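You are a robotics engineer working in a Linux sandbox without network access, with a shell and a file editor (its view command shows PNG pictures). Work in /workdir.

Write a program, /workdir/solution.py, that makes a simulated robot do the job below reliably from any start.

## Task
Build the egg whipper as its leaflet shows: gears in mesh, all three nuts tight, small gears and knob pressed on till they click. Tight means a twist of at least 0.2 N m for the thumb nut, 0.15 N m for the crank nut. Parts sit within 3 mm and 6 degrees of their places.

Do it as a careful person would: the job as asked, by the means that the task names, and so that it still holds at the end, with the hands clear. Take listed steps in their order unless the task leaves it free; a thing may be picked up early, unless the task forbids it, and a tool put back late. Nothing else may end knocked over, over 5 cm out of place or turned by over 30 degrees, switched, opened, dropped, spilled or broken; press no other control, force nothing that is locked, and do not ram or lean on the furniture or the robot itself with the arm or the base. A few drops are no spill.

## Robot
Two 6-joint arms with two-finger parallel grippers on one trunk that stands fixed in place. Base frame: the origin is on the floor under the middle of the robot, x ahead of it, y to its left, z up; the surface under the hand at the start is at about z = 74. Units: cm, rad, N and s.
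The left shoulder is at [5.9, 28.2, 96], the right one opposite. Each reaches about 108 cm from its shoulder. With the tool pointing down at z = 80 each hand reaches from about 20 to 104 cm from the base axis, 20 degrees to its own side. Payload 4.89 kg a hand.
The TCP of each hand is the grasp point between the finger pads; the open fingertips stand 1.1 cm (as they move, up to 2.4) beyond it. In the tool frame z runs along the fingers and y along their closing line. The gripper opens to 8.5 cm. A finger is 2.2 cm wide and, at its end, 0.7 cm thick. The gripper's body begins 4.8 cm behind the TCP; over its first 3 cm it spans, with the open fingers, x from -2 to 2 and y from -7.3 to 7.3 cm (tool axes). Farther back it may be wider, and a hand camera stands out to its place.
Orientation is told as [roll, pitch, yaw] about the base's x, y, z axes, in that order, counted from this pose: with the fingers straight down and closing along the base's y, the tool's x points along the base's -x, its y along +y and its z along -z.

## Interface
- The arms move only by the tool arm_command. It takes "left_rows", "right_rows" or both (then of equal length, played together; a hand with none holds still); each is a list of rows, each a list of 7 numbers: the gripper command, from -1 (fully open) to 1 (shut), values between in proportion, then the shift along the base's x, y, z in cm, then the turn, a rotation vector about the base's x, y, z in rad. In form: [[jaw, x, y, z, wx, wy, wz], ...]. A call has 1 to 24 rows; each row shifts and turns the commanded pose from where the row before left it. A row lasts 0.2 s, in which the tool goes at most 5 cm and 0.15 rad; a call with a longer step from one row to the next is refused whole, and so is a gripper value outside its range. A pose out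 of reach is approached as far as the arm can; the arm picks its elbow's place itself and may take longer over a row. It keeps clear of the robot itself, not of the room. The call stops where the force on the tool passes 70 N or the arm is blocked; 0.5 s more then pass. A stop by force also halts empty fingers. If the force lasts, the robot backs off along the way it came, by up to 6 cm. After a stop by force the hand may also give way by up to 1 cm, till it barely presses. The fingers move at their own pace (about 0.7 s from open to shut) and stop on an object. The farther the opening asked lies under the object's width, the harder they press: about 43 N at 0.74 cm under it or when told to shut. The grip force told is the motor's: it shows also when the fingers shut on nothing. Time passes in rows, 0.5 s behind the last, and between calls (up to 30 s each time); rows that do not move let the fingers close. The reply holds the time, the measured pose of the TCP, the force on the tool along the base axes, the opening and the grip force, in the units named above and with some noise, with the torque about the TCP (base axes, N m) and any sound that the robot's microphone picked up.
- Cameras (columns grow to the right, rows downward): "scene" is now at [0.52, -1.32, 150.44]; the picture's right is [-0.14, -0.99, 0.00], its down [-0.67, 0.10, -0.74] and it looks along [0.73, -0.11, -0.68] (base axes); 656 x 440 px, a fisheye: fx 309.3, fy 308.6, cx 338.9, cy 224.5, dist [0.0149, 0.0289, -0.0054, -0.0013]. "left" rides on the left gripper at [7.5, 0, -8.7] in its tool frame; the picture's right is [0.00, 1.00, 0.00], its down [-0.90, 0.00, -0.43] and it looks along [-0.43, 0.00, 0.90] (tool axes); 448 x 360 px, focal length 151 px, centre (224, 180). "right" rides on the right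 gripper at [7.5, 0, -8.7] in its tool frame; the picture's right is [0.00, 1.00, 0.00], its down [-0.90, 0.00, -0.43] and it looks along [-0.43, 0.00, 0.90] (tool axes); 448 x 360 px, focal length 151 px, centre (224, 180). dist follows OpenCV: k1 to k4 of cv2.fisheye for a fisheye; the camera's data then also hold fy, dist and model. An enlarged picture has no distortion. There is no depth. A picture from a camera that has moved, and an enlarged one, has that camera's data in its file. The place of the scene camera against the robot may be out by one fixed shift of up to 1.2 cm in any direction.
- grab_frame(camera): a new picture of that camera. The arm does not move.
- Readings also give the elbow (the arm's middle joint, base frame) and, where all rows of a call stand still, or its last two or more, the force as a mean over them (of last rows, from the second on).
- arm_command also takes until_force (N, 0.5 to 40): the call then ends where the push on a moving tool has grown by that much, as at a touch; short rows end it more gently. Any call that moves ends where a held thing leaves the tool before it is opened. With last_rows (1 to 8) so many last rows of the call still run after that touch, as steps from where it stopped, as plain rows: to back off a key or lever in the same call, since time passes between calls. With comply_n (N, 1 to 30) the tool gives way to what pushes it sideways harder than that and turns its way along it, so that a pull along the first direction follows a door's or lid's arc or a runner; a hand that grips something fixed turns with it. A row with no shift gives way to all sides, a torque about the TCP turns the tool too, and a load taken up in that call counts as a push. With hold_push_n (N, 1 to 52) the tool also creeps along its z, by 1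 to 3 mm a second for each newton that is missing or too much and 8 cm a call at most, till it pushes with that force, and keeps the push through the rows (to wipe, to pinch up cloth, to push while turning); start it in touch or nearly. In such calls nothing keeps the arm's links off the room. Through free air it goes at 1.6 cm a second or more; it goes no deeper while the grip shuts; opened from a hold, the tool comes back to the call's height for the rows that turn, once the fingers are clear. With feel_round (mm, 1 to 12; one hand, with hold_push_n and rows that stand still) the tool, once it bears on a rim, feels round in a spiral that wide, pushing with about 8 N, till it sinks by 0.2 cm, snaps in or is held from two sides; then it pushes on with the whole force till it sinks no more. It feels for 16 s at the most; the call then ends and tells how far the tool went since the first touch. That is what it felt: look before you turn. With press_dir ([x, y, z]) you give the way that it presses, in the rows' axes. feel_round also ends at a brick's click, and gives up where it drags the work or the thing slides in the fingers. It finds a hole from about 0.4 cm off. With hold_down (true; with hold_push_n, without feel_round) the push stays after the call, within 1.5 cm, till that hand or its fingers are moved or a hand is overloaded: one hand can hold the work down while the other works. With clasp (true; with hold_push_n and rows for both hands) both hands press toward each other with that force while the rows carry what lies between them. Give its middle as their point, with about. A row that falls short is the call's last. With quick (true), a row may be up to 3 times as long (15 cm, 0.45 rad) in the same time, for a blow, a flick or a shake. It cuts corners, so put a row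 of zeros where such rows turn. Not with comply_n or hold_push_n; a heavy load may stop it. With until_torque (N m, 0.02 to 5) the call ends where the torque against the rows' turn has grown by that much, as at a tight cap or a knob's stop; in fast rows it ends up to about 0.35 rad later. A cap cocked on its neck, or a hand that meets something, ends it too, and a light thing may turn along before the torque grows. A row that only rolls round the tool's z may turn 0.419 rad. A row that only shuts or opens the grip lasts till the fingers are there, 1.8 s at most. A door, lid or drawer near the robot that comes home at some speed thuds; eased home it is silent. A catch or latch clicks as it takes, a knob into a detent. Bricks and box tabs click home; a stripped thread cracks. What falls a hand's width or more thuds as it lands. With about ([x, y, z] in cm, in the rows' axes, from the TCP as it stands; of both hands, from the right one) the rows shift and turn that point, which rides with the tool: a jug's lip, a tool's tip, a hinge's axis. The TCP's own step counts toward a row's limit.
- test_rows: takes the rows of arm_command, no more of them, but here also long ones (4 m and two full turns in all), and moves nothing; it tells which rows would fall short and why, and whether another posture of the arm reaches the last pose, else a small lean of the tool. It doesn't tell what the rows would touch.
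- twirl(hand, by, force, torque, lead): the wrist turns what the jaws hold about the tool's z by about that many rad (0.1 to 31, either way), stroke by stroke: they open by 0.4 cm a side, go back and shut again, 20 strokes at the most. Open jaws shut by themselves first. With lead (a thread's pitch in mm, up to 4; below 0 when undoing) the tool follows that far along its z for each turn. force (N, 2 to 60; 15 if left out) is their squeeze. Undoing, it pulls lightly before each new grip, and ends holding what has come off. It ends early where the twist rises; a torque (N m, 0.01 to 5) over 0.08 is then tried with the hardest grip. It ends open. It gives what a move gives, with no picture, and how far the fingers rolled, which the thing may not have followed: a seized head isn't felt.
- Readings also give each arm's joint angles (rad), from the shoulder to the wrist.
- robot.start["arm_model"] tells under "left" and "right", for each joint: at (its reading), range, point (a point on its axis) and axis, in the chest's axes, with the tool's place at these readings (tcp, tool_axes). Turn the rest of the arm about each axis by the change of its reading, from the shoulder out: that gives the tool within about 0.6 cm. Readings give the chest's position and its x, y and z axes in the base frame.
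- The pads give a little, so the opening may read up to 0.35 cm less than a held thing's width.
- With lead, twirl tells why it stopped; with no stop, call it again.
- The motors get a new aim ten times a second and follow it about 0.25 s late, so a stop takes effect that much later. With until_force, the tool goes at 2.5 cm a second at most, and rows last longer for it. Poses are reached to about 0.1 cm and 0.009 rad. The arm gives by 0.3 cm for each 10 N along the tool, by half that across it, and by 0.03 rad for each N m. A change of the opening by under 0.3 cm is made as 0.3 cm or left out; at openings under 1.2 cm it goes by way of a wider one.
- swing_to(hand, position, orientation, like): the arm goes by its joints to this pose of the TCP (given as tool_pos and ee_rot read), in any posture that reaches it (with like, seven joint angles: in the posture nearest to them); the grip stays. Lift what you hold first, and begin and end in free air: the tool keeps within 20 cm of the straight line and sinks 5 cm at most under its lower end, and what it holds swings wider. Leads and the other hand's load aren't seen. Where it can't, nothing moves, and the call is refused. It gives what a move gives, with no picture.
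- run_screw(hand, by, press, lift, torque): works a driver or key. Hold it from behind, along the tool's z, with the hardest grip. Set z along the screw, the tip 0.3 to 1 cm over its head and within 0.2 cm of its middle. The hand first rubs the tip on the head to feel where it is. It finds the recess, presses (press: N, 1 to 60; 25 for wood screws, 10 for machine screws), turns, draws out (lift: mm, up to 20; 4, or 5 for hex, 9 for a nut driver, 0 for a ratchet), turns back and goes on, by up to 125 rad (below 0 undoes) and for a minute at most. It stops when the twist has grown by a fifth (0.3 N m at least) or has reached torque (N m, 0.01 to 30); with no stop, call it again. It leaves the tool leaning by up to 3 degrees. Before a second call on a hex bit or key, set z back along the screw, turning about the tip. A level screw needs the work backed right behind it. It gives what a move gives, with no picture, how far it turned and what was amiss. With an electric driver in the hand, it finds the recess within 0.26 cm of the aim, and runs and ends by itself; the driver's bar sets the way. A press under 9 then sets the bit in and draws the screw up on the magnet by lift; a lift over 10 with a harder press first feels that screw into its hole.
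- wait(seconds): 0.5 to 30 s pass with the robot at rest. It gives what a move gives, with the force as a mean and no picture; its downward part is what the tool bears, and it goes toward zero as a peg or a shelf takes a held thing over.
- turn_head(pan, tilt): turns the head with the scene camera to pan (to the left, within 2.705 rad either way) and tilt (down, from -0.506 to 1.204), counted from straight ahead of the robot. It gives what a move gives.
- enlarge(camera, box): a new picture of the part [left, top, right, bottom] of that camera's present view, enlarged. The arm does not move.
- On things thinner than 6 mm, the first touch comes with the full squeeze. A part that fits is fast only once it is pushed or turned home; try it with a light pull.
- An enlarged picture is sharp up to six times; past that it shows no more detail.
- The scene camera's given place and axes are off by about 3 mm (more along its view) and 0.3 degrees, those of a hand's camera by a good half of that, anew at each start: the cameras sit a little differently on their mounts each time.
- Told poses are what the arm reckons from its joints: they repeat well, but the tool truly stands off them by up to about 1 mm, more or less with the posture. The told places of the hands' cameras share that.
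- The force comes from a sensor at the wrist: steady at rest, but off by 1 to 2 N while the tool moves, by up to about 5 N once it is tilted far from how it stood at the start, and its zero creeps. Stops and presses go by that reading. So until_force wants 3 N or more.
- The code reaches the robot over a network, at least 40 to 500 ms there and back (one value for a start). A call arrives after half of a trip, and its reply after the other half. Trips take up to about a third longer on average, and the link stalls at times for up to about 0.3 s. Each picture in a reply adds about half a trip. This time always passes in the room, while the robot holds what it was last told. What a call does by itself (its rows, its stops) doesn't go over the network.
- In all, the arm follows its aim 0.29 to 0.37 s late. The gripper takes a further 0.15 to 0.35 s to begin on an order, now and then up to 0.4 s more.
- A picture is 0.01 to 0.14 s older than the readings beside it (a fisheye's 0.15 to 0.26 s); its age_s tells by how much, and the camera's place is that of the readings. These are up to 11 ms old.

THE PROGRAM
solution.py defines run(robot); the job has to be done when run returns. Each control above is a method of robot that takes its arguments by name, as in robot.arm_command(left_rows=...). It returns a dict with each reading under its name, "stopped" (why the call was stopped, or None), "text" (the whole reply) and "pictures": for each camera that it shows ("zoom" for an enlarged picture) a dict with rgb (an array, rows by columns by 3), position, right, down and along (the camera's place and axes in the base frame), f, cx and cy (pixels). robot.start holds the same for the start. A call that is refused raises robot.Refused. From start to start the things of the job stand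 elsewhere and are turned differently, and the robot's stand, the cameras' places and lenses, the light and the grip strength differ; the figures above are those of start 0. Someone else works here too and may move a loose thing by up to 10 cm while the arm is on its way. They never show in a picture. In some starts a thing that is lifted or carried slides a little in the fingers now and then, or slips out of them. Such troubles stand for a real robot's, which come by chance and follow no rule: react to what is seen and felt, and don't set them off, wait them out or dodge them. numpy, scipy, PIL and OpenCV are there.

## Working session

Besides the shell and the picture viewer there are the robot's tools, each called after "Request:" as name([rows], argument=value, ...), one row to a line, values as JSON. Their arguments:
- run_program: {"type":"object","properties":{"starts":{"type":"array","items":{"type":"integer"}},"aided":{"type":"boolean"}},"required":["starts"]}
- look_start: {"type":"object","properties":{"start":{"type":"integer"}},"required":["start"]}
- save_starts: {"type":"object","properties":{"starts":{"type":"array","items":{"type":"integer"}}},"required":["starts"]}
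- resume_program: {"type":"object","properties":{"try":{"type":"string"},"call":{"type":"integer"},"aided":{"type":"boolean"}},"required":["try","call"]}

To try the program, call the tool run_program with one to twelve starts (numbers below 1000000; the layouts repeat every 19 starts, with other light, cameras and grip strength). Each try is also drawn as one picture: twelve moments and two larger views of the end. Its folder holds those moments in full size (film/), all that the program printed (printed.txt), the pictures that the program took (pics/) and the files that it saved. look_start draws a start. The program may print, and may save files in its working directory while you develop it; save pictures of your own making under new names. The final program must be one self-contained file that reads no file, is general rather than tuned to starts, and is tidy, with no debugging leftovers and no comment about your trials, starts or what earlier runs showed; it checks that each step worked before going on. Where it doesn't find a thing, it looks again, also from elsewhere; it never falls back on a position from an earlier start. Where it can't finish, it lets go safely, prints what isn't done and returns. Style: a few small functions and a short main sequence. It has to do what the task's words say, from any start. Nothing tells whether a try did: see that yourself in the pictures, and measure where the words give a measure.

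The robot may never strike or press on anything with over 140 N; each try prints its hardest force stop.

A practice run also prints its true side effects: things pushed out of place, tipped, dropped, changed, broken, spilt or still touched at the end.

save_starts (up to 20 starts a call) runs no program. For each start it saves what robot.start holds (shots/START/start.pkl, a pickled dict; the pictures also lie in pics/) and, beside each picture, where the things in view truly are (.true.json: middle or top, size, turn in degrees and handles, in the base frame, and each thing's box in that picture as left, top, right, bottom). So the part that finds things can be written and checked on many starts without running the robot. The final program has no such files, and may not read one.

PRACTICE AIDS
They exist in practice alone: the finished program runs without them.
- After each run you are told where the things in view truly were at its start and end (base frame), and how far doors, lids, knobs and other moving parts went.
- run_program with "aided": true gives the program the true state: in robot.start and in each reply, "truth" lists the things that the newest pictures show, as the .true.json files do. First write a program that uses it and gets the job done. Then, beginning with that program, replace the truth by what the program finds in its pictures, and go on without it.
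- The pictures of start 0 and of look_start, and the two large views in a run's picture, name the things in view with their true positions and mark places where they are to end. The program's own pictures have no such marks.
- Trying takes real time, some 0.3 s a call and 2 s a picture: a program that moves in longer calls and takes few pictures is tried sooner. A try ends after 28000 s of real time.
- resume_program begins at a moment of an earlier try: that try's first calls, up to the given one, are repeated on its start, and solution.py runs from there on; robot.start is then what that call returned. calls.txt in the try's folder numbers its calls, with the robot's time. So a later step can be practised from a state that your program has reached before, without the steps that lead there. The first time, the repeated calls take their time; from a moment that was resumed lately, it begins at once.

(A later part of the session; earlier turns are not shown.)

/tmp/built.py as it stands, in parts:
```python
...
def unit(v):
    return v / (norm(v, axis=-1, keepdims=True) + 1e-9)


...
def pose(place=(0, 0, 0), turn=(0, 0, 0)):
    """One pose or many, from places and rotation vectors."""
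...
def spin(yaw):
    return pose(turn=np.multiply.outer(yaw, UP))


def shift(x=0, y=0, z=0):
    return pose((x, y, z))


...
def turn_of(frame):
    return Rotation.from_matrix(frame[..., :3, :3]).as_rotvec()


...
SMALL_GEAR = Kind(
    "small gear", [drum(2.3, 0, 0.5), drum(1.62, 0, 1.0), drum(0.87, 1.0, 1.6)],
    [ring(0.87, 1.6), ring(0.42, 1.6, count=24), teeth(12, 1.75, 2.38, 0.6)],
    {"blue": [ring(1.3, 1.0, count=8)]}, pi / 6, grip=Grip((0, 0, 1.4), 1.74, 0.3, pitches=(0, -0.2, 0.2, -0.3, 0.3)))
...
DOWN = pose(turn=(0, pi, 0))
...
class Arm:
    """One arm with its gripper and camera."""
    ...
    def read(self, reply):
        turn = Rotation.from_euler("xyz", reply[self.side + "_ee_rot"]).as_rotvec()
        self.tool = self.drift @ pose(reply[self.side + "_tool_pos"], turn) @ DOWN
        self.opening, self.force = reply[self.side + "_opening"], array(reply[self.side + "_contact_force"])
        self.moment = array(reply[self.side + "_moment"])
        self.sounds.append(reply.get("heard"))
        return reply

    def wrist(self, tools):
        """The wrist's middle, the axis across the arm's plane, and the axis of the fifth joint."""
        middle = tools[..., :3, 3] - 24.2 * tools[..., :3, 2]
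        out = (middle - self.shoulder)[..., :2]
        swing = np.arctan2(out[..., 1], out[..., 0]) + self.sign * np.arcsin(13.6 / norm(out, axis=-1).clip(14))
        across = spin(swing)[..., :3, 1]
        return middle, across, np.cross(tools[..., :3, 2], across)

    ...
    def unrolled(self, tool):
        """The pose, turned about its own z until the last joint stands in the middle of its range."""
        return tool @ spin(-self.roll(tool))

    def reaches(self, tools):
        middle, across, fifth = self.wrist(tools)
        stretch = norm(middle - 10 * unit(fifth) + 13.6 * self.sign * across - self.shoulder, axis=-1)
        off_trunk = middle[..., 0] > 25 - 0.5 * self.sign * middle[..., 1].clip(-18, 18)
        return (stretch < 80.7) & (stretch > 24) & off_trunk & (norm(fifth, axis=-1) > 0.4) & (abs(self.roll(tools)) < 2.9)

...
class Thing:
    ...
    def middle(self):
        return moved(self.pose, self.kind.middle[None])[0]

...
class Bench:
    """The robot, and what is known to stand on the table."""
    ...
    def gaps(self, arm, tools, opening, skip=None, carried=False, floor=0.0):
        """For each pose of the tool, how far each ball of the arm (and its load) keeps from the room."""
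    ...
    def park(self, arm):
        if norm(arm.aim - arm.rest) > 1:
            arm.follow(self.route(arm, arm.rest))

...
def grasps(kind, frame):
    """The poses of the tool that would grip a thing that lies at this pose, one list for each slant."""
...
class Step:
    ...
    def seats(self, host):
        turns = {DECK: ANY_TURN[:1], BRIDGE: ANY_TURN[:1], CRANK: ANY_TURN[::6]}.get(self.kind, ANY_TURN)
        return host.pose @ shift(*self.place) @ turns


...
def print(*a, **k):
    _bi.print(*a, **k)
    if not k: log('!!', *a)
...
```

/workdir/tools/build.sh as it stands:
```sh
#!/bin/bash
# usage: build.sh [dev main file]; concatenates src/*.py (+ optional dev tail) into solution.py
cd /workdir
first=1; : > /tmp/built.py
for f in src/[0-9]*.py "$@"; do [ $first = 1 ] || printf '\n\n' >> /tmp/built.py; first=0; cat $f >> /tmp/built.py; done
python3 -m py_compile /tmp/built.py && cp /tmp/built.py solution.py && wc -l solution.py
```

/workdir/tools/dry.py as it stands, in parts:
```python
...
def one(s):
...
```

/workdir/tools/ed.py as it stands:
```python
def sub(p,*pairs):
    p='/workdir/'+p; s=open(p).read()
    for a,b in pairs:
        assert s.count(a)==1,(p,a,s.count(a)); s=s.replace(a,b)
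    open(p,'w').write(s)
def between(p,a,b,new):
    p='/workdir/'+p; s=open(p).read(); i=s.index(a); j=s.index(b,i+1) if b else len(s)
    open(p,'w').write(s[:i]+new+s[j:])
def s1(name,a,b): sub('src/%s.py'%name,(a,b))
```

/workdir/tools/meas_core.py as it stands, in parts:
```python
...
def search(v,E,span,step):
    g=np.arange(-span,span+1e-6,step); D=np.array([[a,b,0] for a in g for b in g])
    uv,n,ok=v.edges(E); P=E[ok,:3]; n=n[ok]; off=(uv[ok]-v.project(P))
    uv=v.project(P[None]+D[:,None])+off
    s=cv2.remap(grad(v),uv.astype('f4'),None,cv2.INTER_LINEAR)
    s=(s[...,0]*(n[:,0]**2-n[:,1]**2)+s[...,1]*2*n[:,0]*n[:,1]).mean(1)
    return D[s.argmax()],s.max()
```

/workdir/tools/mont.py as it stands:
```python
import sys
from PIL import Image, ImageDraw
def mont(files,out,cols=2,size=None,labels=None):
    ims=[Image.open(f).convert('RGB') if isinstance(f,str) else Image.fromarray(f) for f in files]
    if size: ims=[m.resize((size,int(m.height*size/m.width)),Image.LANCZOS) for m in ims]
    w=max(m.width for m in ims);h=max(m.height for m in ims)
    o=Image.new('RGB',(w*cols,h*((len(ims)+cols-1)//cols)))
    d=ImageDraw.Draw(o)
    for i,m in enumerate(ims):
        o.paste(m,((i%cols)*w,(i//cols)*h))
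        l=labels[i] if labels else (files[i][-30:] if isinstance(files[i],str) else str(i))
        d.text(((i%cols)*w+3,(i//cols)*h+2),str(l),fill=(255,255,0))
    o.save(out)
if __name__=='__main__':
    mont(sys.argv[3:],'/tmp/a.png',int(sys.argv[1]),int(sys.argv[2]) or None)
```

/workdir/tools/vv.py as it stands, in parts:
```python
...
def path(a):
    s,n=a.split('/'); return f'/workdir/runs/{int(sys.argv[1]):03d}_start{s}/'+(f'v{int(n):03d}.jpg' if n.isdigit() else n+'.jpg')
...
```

```bash
cd /workdir && cat > /tmp/d18.py <<'E'
import sys; sys.argv=['x']
src=open('/workdir/tools/dry.py').read().split("if __name__")[0]; exec(src)
_pg=plan_grasp
def plan_grasp(bench,thing,seats,arms,upright=False,as_if=None):
    r=_pg(bench,thing,seats,arms,upright,as_if)
    if thing.kind is SMALL_GEAR and as_if is None:
        print(thing.pose[:2,3],seats[0,:3,3],[a.side for a in arms],upright,r and (round(r[0],2),r[1].side,r[2][2,2]))
        if not r:
            for arm in arms:
                tools=next(grasps(thing.kind,thing.pose)); print('   ',arm.side,arm.reaches(tools).sum(),arm.reaches(shift(z=6)@tools).sum(),bench.gaps(arm,tools,3.04,thing).min(-1).max(), [(t.kind.name,t.pose[:2,3]) for t in bench.things if norm((t.pose-thing.pose)[:2,3])<12])
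    return r
print(one(18))
E
OMP_NUM_THREADS=1 python3 /tmp/d18.py 2>&1 | cut -c1-250 | head -30
```

```text
[ 34.  -21.7] [ 53.138 -15.92   84.55 ] ['left', 'right'] True None
    left 0 0 1.1747149321267063 [('small gear', array([ 34. , -21.7]))]
    right 0 22 1.1747149321267063 [('small gear', array([ 34. , -21.7]))]
[ 34.  -21.7] [ 34.  -21.7  74. ] ['left', 'right'] False (np.float64(3.71), 'right', np.float64(-0.9800665778412417))
[ 34.  -21.7] [ 53.138 -15.92   84.55 ] ['right'] True None
    right 0 22 1.1747149321267063 [('small gear', array([ 34. , -21.7]))]
[ 34.  -21.7] [ 53.138 -15.92   84.55 ] ['left', 'right'] True None
    left 0 0 1.1747149321267063 [('small gear', array([ 34. , -21.7]))]
    right 0 22 1.1747149321267063 [('small gear', array([ 34. , -21.7]))]
[ 34.  -21.7] [ 36.5 -12.   74. ] ['right'] False (np.float64(3.69), 'right', np.float64(-0.9800665778412417))
[ 37.5 -32. ] [ 53.138 -15.92   84.55 ] ['left', 'right'] True (np.float64(5.81), 'left', np.float64(-0.9999999999972258))
[ 37.5 -32. ] [ 53.138 -15.92   84.55 ] ['left'] True (np.float64(5.81), 'left', np.float64(-0.9999999999972258))
[ 94.05 -51.45] [ 53.358 -11.726  84.55 ] ['left', 'right'] True (np.float64(3.23), 'right', np.float64(-1.0))
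[ 94.05 -51.45] [ 53.358 -11.726  84.55 ] ['right'] True (np.float64(3.22), 'right', np.float64(-1.0))
18 cpu15 rows1201 r l r r r relay(small gear 34,-21->37,-32 up) l r r l l l l r r r l49 relay(knob 64,29->36,-12 up) r r r
```

```bash
cd /workdir && cat > tools/reach2.py <<'E'
def run(robot):
    b = Bench(robot)
    for a in b.arms: b.park(a)
    a = b.arms[1]; out = []
    for pitch, yaw in ((0, 0), (0.6, 0), (0.6, 1.57), (0.6, -1.57), (0.6, 3.14)):
        for x in (26, 29, 32, 35, 38, 42):
            for y in (-44, -36, -28, -20, -12, -4, 4, 12, 20, 28, 36):
                for z in (76.5, 88):
                    goal = a.unrolled(shift(x, y, z) @ spin(yaw) @ pose(turn=(0, pitch, 0)) @ DOWN)
                    mid = a.unrolled(shift(50, y, 95) @ DOWN); path = np.array([a.aim, mid, goal])
                    rows = np.c_[np.full(2, -1), np.diff(path[:, :3, 3], axis=0), turn_of(path[1:] @ inv(path[:-1]))]
                    if pitch and z > 80: continue
                    try: t = robot.test_rows(right_rows=rows.tolist())['text']
                    except robot.Refused as e: t = 'REFUSED ' + str(e)
                    out.append((goal, t))
    import pickle; pickle.dump(out, open('reach.pkl', 'wb'))
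E
tools/build.sh tools/reach2.py
```

```text
1578 solution.py
```

Request:
run_program(starts=[0], aided=true)

```text
start 0: the program ran to its end; ended at 75 s after 398 calls; force stops 0; side effects: none; picture: runs/023_start0/film.png
truly, at the start (base frame, cm): whipper base middle [50.4, -4.7, 81.2], turned 104.0 degrees; whipper bowl middle [57.3, -26.9, 77.8], turned -71.0 degrees; gear deck middle [47.9, 19.6, 76.2], turned -4.0 degrees; bridge plate middle [70.0, 17.7, 75.8], turned -100.0 degrees; beater middle [85.7, -41.4, 78.2], turned 165.0 degrees; beater middle [63.9, -39.7, 78.2], turned 174.0 degrees; large gear middle [71.4, -10.2, 78.5], turned 31.0 degrees; spacer sleeve middle [60.8, 35.2, 75.3], turned -49.0 degrees; spacer sleeve middle [45.0, 30.0, 75.3], turned -47.0 degrees; crank arm middle [71.3, 0.9, 75.2], turned -61.0 degrees; funnel middle [95.5, -29.4, 77.3], turned -68.0 degrees; yolk strainer middle [82.7, -34.4, 74.9], turned 80.0 degrees; small gear middle [38.3, -26.9, 74.8], turned -76.0 degrees; small gear middle [42.5, -35.1, 74.8], turned 21.0 degrees; thumb nut middle [79.0, 27.4, 74.8], turned -52.0 degrees; thumb nut middle [42.3, 40.8, 74.8], turned 52.0 degrees
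truly, at the end (base frame, cm): whipper base middle [50.4, -4.7, 81.2], turned 104.0 degrees; whipper bowl middle [57.3, -26.9, 77.8], turned -71.0 degrees; gear deck middle [47.9, 19.6, 76.2], turned -4.0 degrees; bridge plate middle [70.0, 17.7, 75.8], turned -100.0 degrees; beater middle [85.7, -41.4, 78.2], turned 165.0 degrees; beater middle [63.9, -39.7, 78.2], turned 174.0 degrees; large gear middle [71.4, -10.2, 78.5], turned 31.0 degrees; spacer sleeve middle [60.8, 35.2, 75.3], turned -49.0 degrees; spacer sleeve middle [45.0, 30.0, 75.3], turned -47.0 degrees; crank arm middle [71.3, 0.9, 75.2], turned -61.0 degrees; funnel middle [95.5, -29.4, 77.3], turned -68.0 degrees; yolk strainer middle [82.7, -34.4, 74.9], turned 80.0 degrees; small gear middle [38.3, -26.9, 74.8], turned -76.0 degrees; small gear middle [42.5, -35.1, 74.8], turned 21.0 degrees; thumb nut middle [79.0, 27.4, 74.8], turned -52.0 degrees; thumb nut middle [42.3, 40.8, 74.8], turned 52.0 degrees
```

```bash
cd /workdir && cat > /tmp/r2.py <<'E'
exec(open('/workdir/tools/load.py').read())
import re
class R:
    start={s+k:v for s,p in(('left',[38,53,112]),('right',[54,-27,108])) for k,v in (('_tool_pos',p),('_ee_rot',[0,0,0]),('_opening',8.5),('_contact_force',[0,0,0]),('_moment',[0,0,0]))}
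a=Arm(R,'right'); out=pickle.load(open('runs/023_start0/reach.pkl','rb'))
if len(sys.argv)>1: print({t[:260] for _,t in out[:60:12]})
def code(t):
    m=re.search(r'row 2[^;)]*',t)
    if not m: return '.'
    m=m.group(0); return 'O' if 'other arm' in m else 'B' if 'body' in m else 'S' if 'itself' in m else 'J' if 'joint' in m else '?'
i=0
for pitch,yaw in ((0, 0), (0.6, 0), (0.6, 1.57), (0.6, -1.57), (0.6, 3.14)):
    print(pitch,yaw)
    for x in (26, 29, 32, 35, 38, 42):
        n=22 if not pitch else 11; row=out[i:i+n]; i+=n
        def f(g,t):
            mid,ac,fi=a.wrist(g); st=norm(mid-10*unit(fi)+13.6*a.sign*ac-a.shoulder)
            return '%s%s%2d'%(code(t),'+' if a.reaches(g) else '-',st)
        print(x,' '.join(f(*r) for r in row[::1 if pitch else 2]), '|', '' if pitch else ' '.join(f(*r) for r in row[1::2]))
E
python3 /tmp/r2.py 1
```

```text
{"right hand would fall short: row 2 (row 2: the arm would meet the robot's body; short by 7.4 cm and 0.122 rad; no clear posture reaches the last pose from here; it does with the tool turned by [-0.349, 0.384, 0.0] rad about the base axes)", 'every row is in reach', "right hand would fall short: row 2 (row 2: the arm would meet the robot's body; short by 4.1 cm and 0.017 rad; no clear posture reaches the last pose from here; it does with the tool turned by [-0.244, 0.087, 0.0] rad about the base axes)"}
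0 0
26 B- 6 B- 7 B-11 .-17 .-23 .+31 .-38 .-46 .-53 O-61 O-69 | B-16 B-17 .-19 .-23 .+28 .+34 .-41 .-48 .-56 O-63 O-71
29 B- 9 B-10 B-14 .-19 .+25 .+32 .+39 .-47 .-54 .-62 O-70 | .-18 .-18 .-20 .+24 .+30 .+36 .+42 .-49 .-57 O-64 .-72
32 B-13 B-13 .-16 .-21 .+27 .+34 .+41 .+48 .-56 .-63 .-71 | .-20 .-20 .-22 .+26 .+31 .+37 .+44 .+51 .-58 .-65 .-72
35 .-16 .-16 .-19 .+24 .+29 .+36 .+42 .+49 .+57 .+64 .+72 | .-22 .-22 .+25 .+28 .+33 .+39 .+45 .+52 .+59 .+66 .+73
38 .-19 .-20 .-22 .+26 .+32 .+38 .+44 .+51 .+58 .+65 .+73 | .+24 .+25 .+27 .+30 .+35 .+41 .+47 .+53 .+60 .+67 .+74
42 .-23 .+24 .+26 .+30 .+35 .+40 .+47 .+53 .+60 .+67 .+74 | .+28 .+28 .+30 .+34 .+38 .+43 .+49 .+55 .+62 .+69 .+76
0.6 0
26 .-23 .-23 .+26 .+30 .+34 .+40 .+46 .+53 .+60 .+67 .+74 | 
29 .+26 .+26 .+29 .+32 .+37 .+42 .+48 .+55 .+61 .+68 .+75 | 
32 .+29 .+30 .+32 .+35 .+39 .+44 .+50 .+56 .+63 .+70 .+77 | 
35 .+32 .+33 .+35 .+38 .+42 .+47 .+52 .+58 .+65 .+71 .+78 | 
38 .+35 .+36 .+38 .+40 .+44 .+49 .+54 .+60 .+67 .+73 .+80 | 
42 .+39 .+40 .+41 .+44 .+48 .+52 .+57 .+63 .+69 .+75 J-82 | 
0.6 1.57
26 B- 8 .-14 .-22 .+29 .+37 .-45 .-53 .-60 O-68 O-76 O-84 | 
29 B-11 .-17 .+24 .+31 .+38 .-46 .-54 .-61 .-69 O-77 J-85 | 
32 .-15 .-19 .+26 .+32 .+40 .+47 .-55 .-62 .-70 .-78 J-86 | 
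35 .-18 .-22 .+28 .+34 .+41 .+48 .+56 .+63 .+71 .+79 J-86 | 
38 .-21 .+25 .+30 .+36 .+43 .+50 .+57 .+65 .+72 .+80 J-87 | 
42 .+25 .+28 .+33 .+39 .+45 .+52 .+59 .+66 .+74 .-81 J-89 | 
0.6 -1.57
26 B-14 B- 9 B- 7 B- 7 B-12 .-18 .+26 .+34 .-41 .-49 .-57 | 
29 .-16 B-12 B-10 B-10 B-14 .-21 .+28 .+35 .+43 .-50 .-58 | 
32 .-19 .-15 B-13 B-13 .-17 .-23 .+29 .+37 .+44 .-51 .-59 | 
35 .-21 .-18 .-16 .-17 .-20 .+25 .+31 .+38 .+45 .+53 .+60 | 
38 .+24 .-21 .-19 .-20 .-23 .+28 .+33 .+40 .+47 .+54 .+61 | 
42 .+28 .+25 .-23 .+24 .+27 .+31 .+36 .+43 .+49 .+56 .+63 | 
0.6 3.14
26 B-11 B- 9 B- 5 B-10 B-18 .-26 B-34 B-42 O-51 O-59 O-67 | 
29 B- 8 B- 7 B- 5 B-11 .-19 .-27 .-35 .-43 O-51 O-59 O-67 | 
32 B- 7 B- 6 B- 6 B-13 .-20 .-28 .-36 .-44 O-52 O-60 O-68 | 
35 B- 3 B- 4 B- 9 .-15 .-22 .-29 .-37 .-45 O-52 O-60 O-68 | 
38 B- 4 B- 7 B-11 .-17 .+24 .+31 .-38 .-46 .-53 O-61 O-69 | 
42 B- 9 B-11 .-15 .-20 .+26 .+33 .+40 .-47 .-55 .-62 O-70 | 
```

```bash
cd /workdir && cat > /tmp/e3.py <<'E'
exec(open('/workdir/tools/ed.py').read())
s1('40_arm','middle[..., 0] > 25 - 0.5 * self.sign * middle[..., 1].clip(-18, 18)','middle[..., 0] > 22.5 - (self.sign * middle[..., 1]).clip(-28, 18) / 3')
s1('40_arm','(stretch > 24)','(stretch > 18.5)')
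E
python3 /tmp/e3.py && python3 /tmp/r2.py | grep -o -E "[BOJS?]\+[ 0-9]+" | sort | uniq -c; OMP_NUM_THREADS=1 python3 tools/dry.py 2>&1 | cut -c1-220 | grep -E "TROUBLE|relay.(sm|cr|th)|Error|unreach"; tools/build.sh tools/dev.py
```

```text
5 cpu19 rows1245 r l r r r r r l l l l relay(thumb nut 95,14->77,-8 up) r l r l l39 relay(knob 63,30->47,22 up) l r r
6 cpu13 rows1146 r l r r r r relay(small gear 97,-36->51,-17 up) r r l l l l l l l l39 relay(knob 96,27->46,-1 up) r r r29
14 cpu15 rows1114 r l r r20 r r r r l l l l l l relay(crank nut 95,24->47,29 up) l l39 relay(knob 86,22->47,29 up) l r r
15 cpu19 rows1229 r l r r r r relay(small gear 100,-42->55,-38 up) r r l l l l l l l r relay(knob 84,-2->46,-14 lying) r39 relay(knob 46,-14->36,5 up) l r r
17 cpu15 rows1259 r l r l r relay(small gear 96,-31->39,-23 up) r r r l l l l l r l l49 relay(knob 57,44->48,26 up) l r r
1655 solution.py
```

Request:
run_program(starts=[8,11,13,14,15,17,18,3], aided=true)

```text
start 8: the program ran to its end; ended at 1314 s after 481 calls; force stops 0; side effects: none; picture: runs/024_start8/film.png
truly, at the start (base frame, cm): whipper base middle [71.0, -1.4, 81.2], turned -91.0 degrees; whipper bowl middle [70.2, -21.1, 77.8], turned -85.0 degrees; gear deck middle [66.9, 25.7, 76.6], turned -86.0 degrees; bridge plate middle [79.9, 26.6, 75.8], turned -86.0 degrees; beater middle [90.3, -28.3, 78.2], turned -171.0 degrees; beater middle [90.6, -13.8, 78.2], turned -76.0 degrees; large gear middle [84.5, 8.7, 78.5], turned -92.0 degrees; spacer sleeve middle [61.2, 40.6, 75.3], turned 33.0 degrees; spacer sleeve middle [57.6, 10.8, 75.3], turned 94.0 degrees; crank arm middle [42.3, 6.4, 75.2], turned 84.0 degrees; funnel middle [58.3, -35.1, 77.3], turned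 9.0 degrees; yolk strainer middle [95.3, -46.1, 74.9], turned -176.0 degrees; small gear middle [53.9, -15.7, 74.8], turned 163.0 degrees; small gear middle [66.7, -33.5, 74.8], turned -122.0 degrees; thumb nut middle [54.4, 38.3, 74.8], turned -71.0 degrees; thumb nut middle [91.1, 25.0, 74.8], turned 115.0 degrees
truly, at the end (base frame, cm): whipper base middle [70.6, -1.3, 81.2], turned -91.0 degrees; whipper bowl middle [71.2, -1.4, 79.4], turned -56.0 degrees; gear deck middle [71.2, -1.3, 84.5], turned -91.0 degrees; bridge plate middle [73.0, -1.3, 86.8], turned -91.0 degrees; beater middle [69.2, 0.8, 81.5], turned 45.0 degrees; beater middle [69.2, -3.4, 81.5], turned 111.0 degrees; large gear middle [74.7, 2.1, 88.3], turned -75.0 degrees; spacer sleeve middle [71.1, -9.5, 85.1], turned 40.0 degrees; spacer sleeve middle [71.3, 6.9, 85.1], turned 91.0 degrees; crank arm middle [74.0, 4.6, 92.0], turned 104.0 degrees; funnel middle [74.1, -4.8, 86.1], turned 70.0 degrees; yolk strainer middle [74.1, -4.7, 89.4], turned -169.0 degrees; small gear middle [69.2, 0.8, 85.4], turned 22.0 degrees; small gear middle [69.2, -3.4, 85.4], turned 29.0 degrees; thumb nut middle [71.1, -9.5, 88.0], turned -103.0 degrees; thumb nut middle [71.3, 6.9, 88.0], turned 89.0 degrees
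Trouble: the sleeve has moved.
The egg whipper is built.

start 11: the program ran to its end; ended at 1314 s after 481 calls; force stops 0; side effects: none; picture: runs/024_start11/film.png
truly, at the start (base frame, cm): whipper base middle [50.6, -5.2, 81.2], turned 97.0 degrees; whipper bowl middle [58.7, -26.8, 77.8], turned -113.0 degrees; gear deck middle [34.9, 29.4, 76.1], turned 123.0 degrees; bridge plate middle [70.0, 15.7, 75.8], turned -98.0 degrees; beater middle [41.7, -20.9, 78.2], turned -37.0 degrees; beater middle [82.2, -53.3, 78.2], turned -159.0 degrees; large gear middle [66.2, -7.7, 78.5], turned 112.0 degrees; spacer sleeve middle [33.4, 0.5, 75.3], turned -152.0 degrees; spacer sleeve middle [58.6, 32.9, 75.3], turned -19.0 degrees; crank arm middle [78.1, 20.7, 75.2], turned -102.0 degrees; funnel middle [74.0, -38.8, 80.1], turned -92.0 degrees; yolk strainer middle [88.6, -41.3, 74.9], turned -117.0 degrees; small gear middle [60.5, -40.7, 74.8], turned 134.0 degrees; small gear middle [87.2, -31.7, 74.8], turned -80.0 degrees; thumb nut middle [77.2, 29.9, 74.8], turned -132.0 degrees; thumb nut middle [65.8, 34.8, 74.8], turned 163.0 degrees
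truly, at the end (base frame, cm): whipper base middle [50.6, -5.2, 81.2], turned 97.0 degrees; whipper bowl middle [49.9, -5.3, 79.4], turned -90.0 degrees; gear deck middle [50.0, -5.3, 84.5], turned 97.0 degrees; bridge plate middle [48.2, -5.6, 86.8], turned 97.0 degrees; beater middle [51.6, -3.0, 81.5], turned 33.0 degrees; beater middle [52.2, -7.2, 81.5], turned 162.0 degrees; large gear middle [46.9, -9.2, 88.3], turned -153.0 degrees; spacer sleeve middle [51.0, -13.5, 85.1], turned -155.0 degrees; spacer sleeve middle [49.0, 2.9, 85.1], turned -17.0 degrees; crank arm middle [48.1, -11.6, 92.0], turned -65.0 degrees; funnel middle [46.6, -2.2, 86.1], turned -87.0 degrees; yolk strainer middle [46.7, -2.3, 89.4], turned -114.0 degrees; small gear middle [52.2, -7.2, 85.4], turned 82.0 degrees; small gear middle [51.6, -3.0, 85.4], turned -16.0 degrees; thumb nut middle [51.0, -13.4, 88.0], turned -151.0 degrees; thumb nut middle [49.0, 2.8, 88.0], turned 132.0 degrees
The egg whipper is built.

start 13: the program ran to its end; ended at 1120 s after 458 calls; force stops 0; side effects: none; picture: runs/024_start13/film.png
truly, at the start (base frame, cm): whipper base middle [52.0, -2.4, 81.2], turned 173.0 degrees; whipper bowl middle [63.6, -30.6, 77.8], turned -75.0 degrees; gear deck middle [62.7, 18.9, 76.6], turned -88.0 degrees; bridge plate middle [75.8, 19.4, 75.8], turned -88.0 degrees; beater middle [52.5, -15.7, 78.2], turned -44.0 degrees; beater middle [87.2, -54.8, 78.2], turned 1.0 degrees; large gear middle [73.5, -4.5, 78.5], turned 104.0 degrees; spacer sleeve middle [40.4, 25.1, 75.3], turned 117.0 degrees; spacer sleeve middle [52.4, 14.7, 75.3], turned -93.0 degrees; crank arm middle [65.3, 31.9, 75.2], turned -178.0 degrees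; funnel middle [96.2, -32.3, 77.3], turned 74.0 degrees; yolk strainer middle [96.7, -45.7, 74.9], turned 126.0 degrees; small gear middle [49.0, -42.0, 74.8], turned -108.0 degrees; small gear middle [45.1, -27.2, 74.8], turned -104.0 degrees; thumb nut middle [49.0, 43.4, 74.8], turned -64.0 degrees; thumb nut middle [45.4, 13.7, 74.8], turned -89.0 degrees
truly, at the end (base frame, cm): whipper base middle [52.0, -2.4, 81.2], turned 173.0 degrees; whipper bowl middle [51.9, -3.1, 79.4], turned -86.0 degrees; gear deck middle [52.0, -3.1, 84.5], turned 173.0 degrees; bridge plate middle [51.8, -4.8, 86.8], turned 173.0 degrees; beater middle [54.4, -1.3, 81.5], turned 139.0 degrees; beater middle [50.2, -0.9, 81.5], turned 157.0 degrees; large gear middle [55.1, -6.9, 88.3], turned -88.0 degrees; spacer sleeve middle [60.1, -4.0, 85.1], turned 114.0 degrees; spacer sleeve middle [43.9, -2.0, 85.1], turned -99.0 degrees; crank arm middle [57.7, -6.3, 92.0], turned 12.0 degrees; funnel middle [48.2, -5.6, 86.1], turned -19.0 degrees; yolk strainer middle [48.3, -5.6, 89.4], turned 125.0 degrees; small gear middle [50.2, -0.9, 85.4], turned 72.0 degrees; small gear middle [54.4, -1.3, 85.4], turned 86.0 degrees; thumb nut middle [60.1, -4.0, 88.0], turned -104.0 degrees; thumb nut middle [43.8, -2.0, 88.0], turned -124.0 degrees
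The egg whipper is built.

start 14: the program ran to its end; ended at 1059 s after 430 calls; force stops 0; side effects: none; picture: runs/024_start14/film.png
truly, at the start (base frame, cm): whipper base middle [66.6, -2.3, 81.2], turned -89.0 degrees; whipper bowl middle [63.1, -30.4, 77.8], turned -84.0 degrees; gear deck middle [59.0, 41.6, 75.2], turned -21.0 degrees; bridge plate middle [75.2, 19.8, 75.8], turned -91.0 degrees; beater middle [85.3, -24.9, 78.2], turned -69.0 degrees; beater middle [103.0, -33.2, 78.2], turned 174.0 degrees; large gear middle [80.2, -12.1, 78.5], turned -86.0 degrees; spacer sleeve middle [46.4, 0.1, 75.3], turned -154.0 degrees; spacer sleeve middle [50.4, 12.2, 75.3], turned -8.0 degrees; crank arm middle [81.8, 5.6, 75.2], turned 6.0 degrees; funnel middle [77.5, -34.3, 80.1], turned -90.0 degrees; yolk strainer middle [86.9, -37.7, 74.9], turned 92.0 degrees; small gear middle [41.9, -20.9, 74.8], turned -178.0 degrees; small gear middle [45.7, -10.0, 74.8], turned 53.0 degrees; thumb nut middle [93.2, 31.7, 74.8], turned -59.0 degrees; thumb nut middle [71.0, 43.4, 74.8], turned 7.0 degrees
truly, at the end (base frame, cm): whipper base middle [66.0, -2.4, 81.2], turned -90.0 degrees; whipper bowl middle [66.6, -2.4, 79.4], turned -55.0 degrees; gear deck middle [66.6, -2.3, 84.5], turned -90.0 degrees; bridge plate middle [68.4, -2.4, 86.8], turned -90.0 degrees; beater middle [64.7, -0.3, 81.5], turned -71.0 degrees; beater middle [64.7, -4.4, 81.5], turned 173.0 degrees; large gear middle [70.0, 1.2, 88.3], turned -93.0 degrees; spacer sleeve middle [66.6, 5.9, 85.1], turned -158.0 degrees; spacer sleeve middle [66.5, -10.5, 85.1], turned 0.0 degrees; crank arm middle [81.8, 5.6, 75.2], turned 6.0 degrees; funnel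 middle [77.5, -34.3, 80.1], turned -90.0 degrees; yolk strainer middle [86.9, -37.7, 74.9], turned 92.0 degrees; small gear middle [64.7, -0.3, 85.4], turned 179.0 degrees; small gear middle [64.7, -4.4, 85.4], turned 46.0 degrees; thumb nut middle [66.6, -10.6, 88.0], turned -87.0 degrees; thumb nut middle [66.6, 5.8, 88.0], turned -24.0 degrees
Trouble: the thumb nut does not sit in its place.
Trouble: the right arm stopped: stopped in row 5 (right hand): the held thing left the tool; the commanded pose is now the measured one.
Trouble: the thumb nut has moved.
Trouble: the thumb nut has moved.
Trouble: the thumb nut has moved.
Trouble: the thumb nut has moved.
Not mounted: thumb nut, crank, crank nut, knob, funnel, strainer.

start 15: the program ran to its end; ended at 1376 s after 517 calls; force stops 0; side effects: none; picture: runs/024_start15/film.png
truly, at the start (base frame, cm): whipper base middle [61.1, -6.4, 81.2], turned -90.0 degrees; whipper bowl middle [59.7, -24.8, 77.8], turned -91.0 degrees; gear deck middle [48.4, 17.8, 76.2], turned -7.0 degrees; bridge plate middle [72.3, 20.0, 75.8], turned -93.0 degrees; beater middle [70.9, -37.9, 78.2], turned -122.0 degrees; beater middle [93.4, -30.6, 78.2], turned 5.0 degrees; large gear middle [83.0, -11.2, 78.5], turned -82.0 degrees; spacer sleeve middle [79.8, 31.8, 75.3], turned 71.0 degrees; spacer sleeve middle [68.6, 41.8, 75.3], turned 90.0 degrees; crank arm middle [74.5, 3.1, 75.2], turned 97.0 degrees; funnel middle [79.7, -34.3, 80.1], turned -94.0 degrees; yolk strainer middle [44.0, -35.6, 74.9], turned 50.0 degrees; small gear middle [41.2, -3.0, 74.8], turned -154.0 degrees; small gear middle [101.1, -42.4, 74.8], turned -114.0 degrees; thumb nut middle [82.2, 21.7, 74.8], turned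 -46.0 degrees; thumb nut middle [48.5, 37.1, 74.8], turned 54.0 degrees
truly, at the end (base frame, cm): whipper base middle [61.1, -6.4, 81.2], turned -90.0 degrees; whipper bowl middle [61.6, -6.3, 79.4], turned -81.0 degrees; gear deck middle [61.7, -6.4, 84.5], turned -90.0 degrees; bridge plate middle [63.6, -6.3, 86.8], turned -90.0 degrees; beater middle [59.8, -8.5, 81.5], turned 50.0 degrees; large gear middle [65.2, -2.9, 88.3], turned -82.0 degrees; spacer sleeve middle [61.7, 1.8, 85.1], turned 70.0 degrees; spacer sleeve middle [61.7, -14.6, 85.1], turned 88.0 degrees; crank arm middle [64.4, -0.4, 92.0], turned 108.0 degrees; funnel middle [64.8, -9.8, 86.1], turned -96.0 degrees; yolk strainer middle [64.8, -9.8, 89.4], turned 47.0 degrees; small gear middle [59.7, -4.2, 85.4], turned 63.0 degrees; small gear middle [59.8, -8.5, 85.4], turned 49.0 degrees; thumb nut middle [61.7, 1.9, 88.0], turned -76.0 degrees; thumb nut middle [61.7, -14.5, 88.0], turned 26.0 degrees; crank nut middle [65.2, -2.9, 92.5], turned -125.0 degrees
The egg whipper is built.

start 17: the program ran to its end; ended at 1263 s after 492 calls; force stops 0; side effects: none; picture: runs/024_start17/film.png
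truly, at the start (base frame, cm): whipper base middle [53.2, 2.1, 81.2], turned 94.0 degrees; whipper bowl middle [53.5, -20.0, 77.8], turned -107.0 degrees; gear deck middle [64.5, 25.4, 76.6], turned -86.0 degrees; bridge plate middle [77.5, 26.3, 75.8], turned -86.0 degrees; beater middle [87.0, -26.2, 78.2], turned 155.0 degrees; beater middle [75.3, 8.4, 78.2], turned 0.0 degrees; large gear middle [69.4, -4.2, 78.5], turned 101.0 degrees; spacer sleeve middle [53.8, 17.8, 75.3], turned -180.0 degrees; spacer sleeve middle [91.9, 32.1, 75.3], turned -78.0 degrees; crank arm middle [85.4, -16.5, 75.2], turned -97.0 degrees; funnel middle [80.1, -0.6, 77.3], turned -136.0 degrees; yolk strainer middle [95.0, -46.3, 74.9], turned 165.0 degrees; small gear middle [98.1, -32.6, 74.8], turned -158.0 degrees; small gear middle [59.9, -34.3, 74.8], turned 37.0 degrees; thumb nut middle [84.0, 7.2, 74.8], turned 4.0 degrees; thumb nut middle [58.9, 52.2, 74.8], turned 63.0 degrees
truly, at the end (base frame, cm): whipper base middle [53.2, 2.1, 81.2], turned 94.0 degrees; whipper bowl middle [52.6, 2.0, 79.4], turned -93.0 degrees; gear deck middle [52.6, 2.1, 84.5], turned 94.0 degrees; bridge plate middle [50.8, 1.9, 86.8], turned 94.0 degrees; beater middle [54.7, 0.1, 81.5], turned -2.0 degrees; beater middle [54.4, 4.3, 81.5], turned 148.0 degrees; large gear middle [49.4, -1.6, 88.3], turned 113.0 degrees; spacer sleeve middle [52.1, 10.3, 85.1], turned -178.0 degrees; spacer sleeve middle [53.1, -6.1, 85.1], turned -88.0 degrees; crank arm middle [50.4, -4.1, 92.0], turned -69.0 degrees; funnel middle [49.4, 5.3, 86.1], turned -55.0 degrees; yolk strainer middle [49.4, 5.3, 89.4], turned 162.0 degrees; small gear middle [54.4, 4.3, 85.4], turned 40.0 degrees; small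 gear middle [54.7, 0.1, 85.4], turned -131.0 degrees; thumb nut middle [52.0, 10.3, 88.0], turned -24.0 degrees; thumb nut middle [53.1, -6.1, 88.0], turned 31.0 degrees
The egg whipper is built.

start 18: the program ran to its end; ended at 1229 s after 454 calls; force stops 0; side effects: none; picture: runs/024_start18/film.png
truly, at the start (base frame, cm): whipper base middle [51.4, -13.3, 81.2], turned 87.0 degrees; whipper bowl middle [58.1, -33.4, 77.8], turned -102.0 degrees; gear deck middle [49.7, 6.9, 76.6], turned -174.0 degrees; bridge plate middle [67.3, 12.8, 75.8], turned -87.0 degrees; beater middle [71.2, -27.1, 79.0], turned -91.0 degrees; beater middle [62.8, -44.8, 78.2], turned 30.0 degrees; large gear middle [70.2, -14.7, 78.5], turned 34.0 degrees; spacer sleeve middle [52.0, 24.0, 75.3], turned -4.0 degrees; spacer sleeve middle [70.8, 25.4, 75.3], turned -105.0 degrees; crank arm middle [78.4, -4.9, 75.2], turned 177.0 degrees; funnel middle [71.1, -39.2, 80.1], turned -91.0 degrees; yolk strainer middle [81.7, -39.7, 74.9], turned 17.0 degrees; small gear middle [33.4, -21.4, 74.8], turned -44.0 degrees; small gear middle [93.9, -51.3, 74.8], turned -35.0 degrees; thumb nut middle [74.6, 39.4, 74.8], turned -127.0 degrees; thumb nut middle [65.2, -1.7, 74.8], turned 51.0 degrees
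truly, at the end (base frame, cm): whipper base middle [51.3, -13.3, 81.2], turned 87.0 degrees; whipper bowl middle [50.7, -13.3, 79.4], turned -146.0 degrees; gear deck middle [50.8, -13.3, 84.5], turned 87.0 degrees; bridge plate middle [48.9, -13.2, 86.8], turned 87.0 degrees; beater middle [52.7, -15.5, 81.5], turned 31.0 degrees; beater middle [52.8, -11.3, 81.5], turned -60.0 degrees; large gear middle [47.2, -16.6, 88.3], turned 107.0 degrees; spacer sleeve middle [51.1, -5.1, 85.1], turned -9.0 degrees; spacer sleeve middle [50.3, -21.5, 85.1], turned -161.0 degrees; crank arm middle [48.0, -19.1, 92.0], turned -72.0 degrees; funnel middle [48.0, -9.6, 86.1], turned -89.0 degrees; yolk strainer middle [48.0, -9.6, 89.4], turned 26.0 degrees; small gear middle [52.7, -15.5, 85.4], turned 72.0 degrees; small gear middle [52.8, -11.3, 85.4], turned -145.0 degrees; thumb nut middle [50.3, -21.5, 88.0], turned -153.0 degrees; thumb nut middle [51.1, -5.1, 88.0], turned 16.0 degrees
The egg whipper is built.

start 3: the program ran to its end; ended at 1207 s after 515 calls; force stops 0; side effects: none; picture: runs/024_start3/film.png
truly, at the start (base frame, cm): whipper base middle [58.5, 5.0, 81.2], turned -94.0 degrees; whipper bowl middle [57.7, -18.4, 77.8], turned -87.0 degrees; gear deck middle [48.4, 32.3, 76.5], turned 33.0 degrees; bridge plate middle [64.9, 33.8, 75.8], turned -71.0 degrees; beater middle [75.4, -32.7, 78.2], turned -164.0 degrees; beater middle [54.3, -32.8, 78.2], turned 179.0 degrees; large gear middle [73.9, -1.4, 78.5], turned -83.0 degrees; spacer sleeve middle [43.1, 49.3, 75.3], turned 85.0 degrees; spacer sleeve middle [54.7, 52.3, 75.3], turned 98.0 degrees; crank arm middle [85.6, 31.6, 75.2], turned 57.0 degrees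; funnel middle [45.9, -36.9, 77.3], turned 11.0 degrees; yolk strainer middle [81.0, -42.7, 74.9], turned 25.0 degrees; small gear middle [43.0, 6.0, 74.8], turned -113.0 degrees; small gear middle [39.8, -11.6, 74.8], turned 44.0 degrees; thumb nut middle [48.3, 49.1, 74.8], turned -2.0 degrees; crank nut middle [72.1, 8.0, 74.8], turned 111.0 degrees
truly, at the end (base frame, cm): whipper base middle [58.5, 5.0, 81.2], turned -94.0 degrees; whipper bowl middle [59.0, 5.0, 79.4], turned -76.0 degrees; gear deck middle [59.2, 5.0, 84.5], turned -94.0 degrees; bridge plate middle [61.0, 4.9, 86.8], turned -94.0 degrees; beater middle [57.1, 3.1, 81.5], turned -40.0 degrees; large gear middle [62.8, 8.3, 88.3], turned -84.0 degrees; spacer sleeve middle [59.8, 13.1, 85.1], turned 75.0 degrees; spacer sleeve middle [58.6, -3.2, 85.1], turned 96.0 degrees; crank arm middle [62.1, 10.8, 92.0], turned 106.0 degrees; funnel middle [45.9, -36.9, 77.3], turned 11.0 degrees; yolk strainer middle [81.0, -42.7, 74.9], turned 25.0 degrees; small gear middle [57.1, 3.1, 85.4], turned 17.0 degrees; small gear middle [57.3, 7.3, 85.4], turned -93.0 degrees; thumb nut middle [59.8, 13.2, 88.0], turned -32.0 degrees; thumb nut middle [58.5, -3.2, 88.0], turned 148.0 degrees; crank nut middle [62.8, 8.3, 92.5], turned -22.0 degrees
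Trouble: the left arm stopped: stopped in row 8 (left hand): the held thing left the tool; the commanded pose is now the measured one.
  return _methods._mean(a, axis=axis, dtype=dtype,
  ret = um.true_divide(
Trouble: the crank nut has moved.
Trouble: the fingers met something beside the knob.
Trouble: the fingers met something beside the knob.
Trouble: the fingers met something beside the knob.
Trouble: the fingers met something beside the knob.
Trouble: the fingers met something beside the knob.
Trouble: the fingers met something beside the knob.
Not mounted: knob, funnel, strainer.
```

```bash
cd /workdir; awk '/-- step 11/{f=1} f{print}' runs/024_start14/log.txt | cut -c1-210 | head -48
```

```text
-- step 11 thumb nut call 302
  v118 fit thumb nut n=1 sup=0.94 at [93.124 31.739 73.965] d=[-0.014  0.001 -0.035] tilt=[ 0. -0.] dyaw=0.000
  pick left thumb nut [93.124 31.739 73.965] tilt 0
  v119 fit thumb nut n=2 sup=0.99 at [93.135 31.715 74.015] d=[ 0.011 -0.024  0.049] tilt=[ 0. -0.] dyaw=0.000
  v120 fit thumb nut n=1 sup=0.99 at [93.119 31.691 74.021] d=[-0.015 -0.001  0.001] tilt=[ 0.004 -0.001] dyaw=0.000
  held open=2.81
  v121 fit bridge n=1 sup=0.96 at [66.498 -2.228 86.427] d=[-0.155  0.062  0.003] tilt=[0. 0.] dyaw=-0.012
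  v122 fit base n=1 sup=0.12 at [67.004 -2.183 74.027] d=[ 0.121  0.074 -0.   ] tilt=[-0.001 -0.001] dyaw=0.000
  v123 fit thumb nut n=1 sup=1.00 at [ 71.462 -16.636  91.429] d=[-0.001 -0.001  0.002] tilt=[-0.002 -0.006] dyaw=0.000
  v124 fit thumb nut n=1 sup=1.00 at [ 67.144 -10.447  89.389] d=[-0.    -0.     0.002] tilt=[0.002 0.001] dyaw=-0.000
  lined [-0.042  0.02 ] [-1.711  2.869  0.788]
  #319 r675 arm_c {'until_force': 6.0} z=91.19 F=[0.2 0.  0.4] M=[ 0.   -0.01 -0.01] open=2.81 stopped in row 6 (left hand): FORCE 
  #320 r678 arm_c {'until_force': 6.0} z=91.18 F=[ 0.7 -0.2  0.2] M=[-0.02  0.01 -0.01] open=2.81 stopped in row 3 (left hand): FORCE 
  #321 r699 arm_c {'hold_push_n': 8, 'feel_round': 3, 'press_dir': [0, 0, -1]} z=90.79 F=[ 1.7 -0.7  0.8] M=[-0.01  0.1  -0.03] open=2.81 stopped in row 2 (left hand): it sank and bears again, or is held from t
  left [-0.517 -0.083  0.791] True
  #322 r773 twirl {'hand': 'left', 'by': 31.0, 'torque': 0.28, 'lead': 1.25} z=90.42 F=[ 0.   0.1 -0.5] M=[-0.02 -0.01 -0.01] open=4.21  [('fingers rolled', 17.802), ('strokes', 7)]
  #323 r846 twirl {'hand': 'left', 'by': 31.0, 'torque': 0.28, 'lead': 1.25} z=90.01 F=[ 0.5 -0.2 -0.8] M=[ 0.03  0.05 -0.01] open=4.15  [('fingers rolled', 15.708), ('strokes', 6)]
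  #324 r892 twirl {'hand': 'left', 'by': 31.0, 'torque': 0.28, 'lead': 1.25} z=89.96 F=[ 0.3 -0.4 -0.7] M=[ 0.06  0.04 -0.02] open=4.15 the twist at the wrist rose to the torque asked for [('fingers rolled', 4.
  v125 fit thumb nut n=1 sup=0.99 at [ 66.703 -10.568  87.113] d=[-0.491  0.046 -0.105] tilt=[-0.011 -0.004] dyaw=-0.000
  v126 fit thumb nut n=1 sup=0.18 at [ 67.531 -10.514  87.288] d=[ 0.316 -0.147  0.07 ] tilt=[ 0.01  -0.003] dyaw=0.000
!! Trouble: the thumb nut does not sit in its place.
  #330 r896 wait {'seconds': 0.5} z=111.88 F=[-0.1  0.3  0.6] M=[-0.06 -0.03  0.  ] open=2.61  
  #331 r896 wait {'seconds': 0.5} z=111.88 F=[0.  0.2 0.6] M=[-0.05 -0.01  0.  ] open=2.61  
-- step 11 thumb nut call 331
  v127 fit thumb nut n=1 sup=0.34 at [ 68.321 -12.067  74.005] d=[0.05  0.152 0.005] tilt=[0. 0.] dyaw=0.000
  v128 fit thumb nut n=1 sup=1.00 at [ 66.663 -10.647  87.263] d=[ 0.048 -0.16   0.083] tilt=[-0.002 -0.006] dyaw=-0.000
  pick right thumb nut [ 66.663 -10.647  87.263] tilt 0
  v129 fit thumb nut n=2 sup=1.00 at [ 66.664 -10.643  87.293] d=[0.001 0.004 0.031] tilt=[-0.002 -0.006] dyaw=0.000
  v130 fit thumb nut n=1 sup=0.96 at [ 66.673 -10.597  87.293] d=[-0.012  0.046  0.005] tilt=[ 0.001 -0.003] dyaw=-0.000
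  #345 r913 arm_c {} z=93.02 F=[-0.3  0.6  0.1] M=[-0.09 -0.05 -0.01] open=0.00 stopped in row 5 (right hand): the held thing left the tool; the commanded pose is now the measured one 
!! Trouble: the right arm stopped: stopped in row 5 (right hand): the held thing left the tool; the commanded pose is now the measured one.
  #346 r914 wait {'seconds': 0.5} z=93.03 F=[-0.3  0.3  0.2] M=[-0.04 -0.05 -0.02] open=0.00  
  #347 r914 wait {'seconds': 0.5} z=93.03 F=[-0.2  0.4  0.2] M=[-0.05 -0.05 -0.01] open=0.00  
-- step 11 thumb nut call 349
  v131 fit thumb nut n=1 sup=0.24 at [ 67.278 -14.355  73.997] d=[ 0.068 -0.144 -0.003] tilt=[ 0. -0.] dyaw=-0.000
  v132 fit thumb nut n=1 sup=0.34 at [ 67.059 -13.145  75.362] d=[ 0.455 -0.078  0.002] tilt=[ 0.075 -0.997] dyaw=0.066
  v133 fit thumb nut n=1 sup=0.27 at [ 67.053 -14.745  75.359] d=[ 0.433  0.122 -0.001] tilt=[-0.072  0.997] dyaw=0.063
  v134 fit thumb nut n=1 sup=0.31 at [ 64.336 -14.265  75.493] d=[ 0.05  -0.111 -0.007] tilt=[-0. -0.] dyaw=0.000
  v135 fit thumb nut n=1 sup=0.37 at [ 73.914 -19.924  74.003] d=[ 0.133 -0.318  0.003] tilt=[ 0. -0.] dyaw=-0.000
  v136 fit thumb nut n=1 sup=0.44 at [ 71.816 -12.329  75.36 ] d=[-0.227  0.259 -0.   ] tilt=[ 0.493 -0.87 ] dyaw=-0.032
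  v137 fit thumb nut n=1 sup=0.39 at [ 72.884 -13.985  75.36 ] d=[-0.095  0.141  0.   ] tilt=[-0.494  0.869] dyaw=-0.030
  v138 overview
  v139 fit thumb nut n=1 sup=0.53 at [66.688 12.974 75.361] d=[-0.033 -0.029  0.001] tilt=[0.005 1.   ] dyaw=0.006
  v140 fit thumb nut n=1 sup=0.66 at [66.731 14.923 75.359] d=[-0.011  0.12  -0.001] tilt=[-0.005 -1.   ] dyaw=0.006
  v141 overview
  pick left thumb nut [66.731 14.923 75.359] tilt 0
  v142 fit thumb nut n=2 sup=0.18 at [66.732 14.923 75.362] d=[0.001 0.    0.003] tilt=[-0.005 -1.   ] dyaw=0.000
  v143 fit thumb nut n=1 sup=0.18 at [66.727 14.92  75.359] d=[-0.004 -0.003  0.   ] tilt=[-0.004 -1.   ] dyaw=0.001
```

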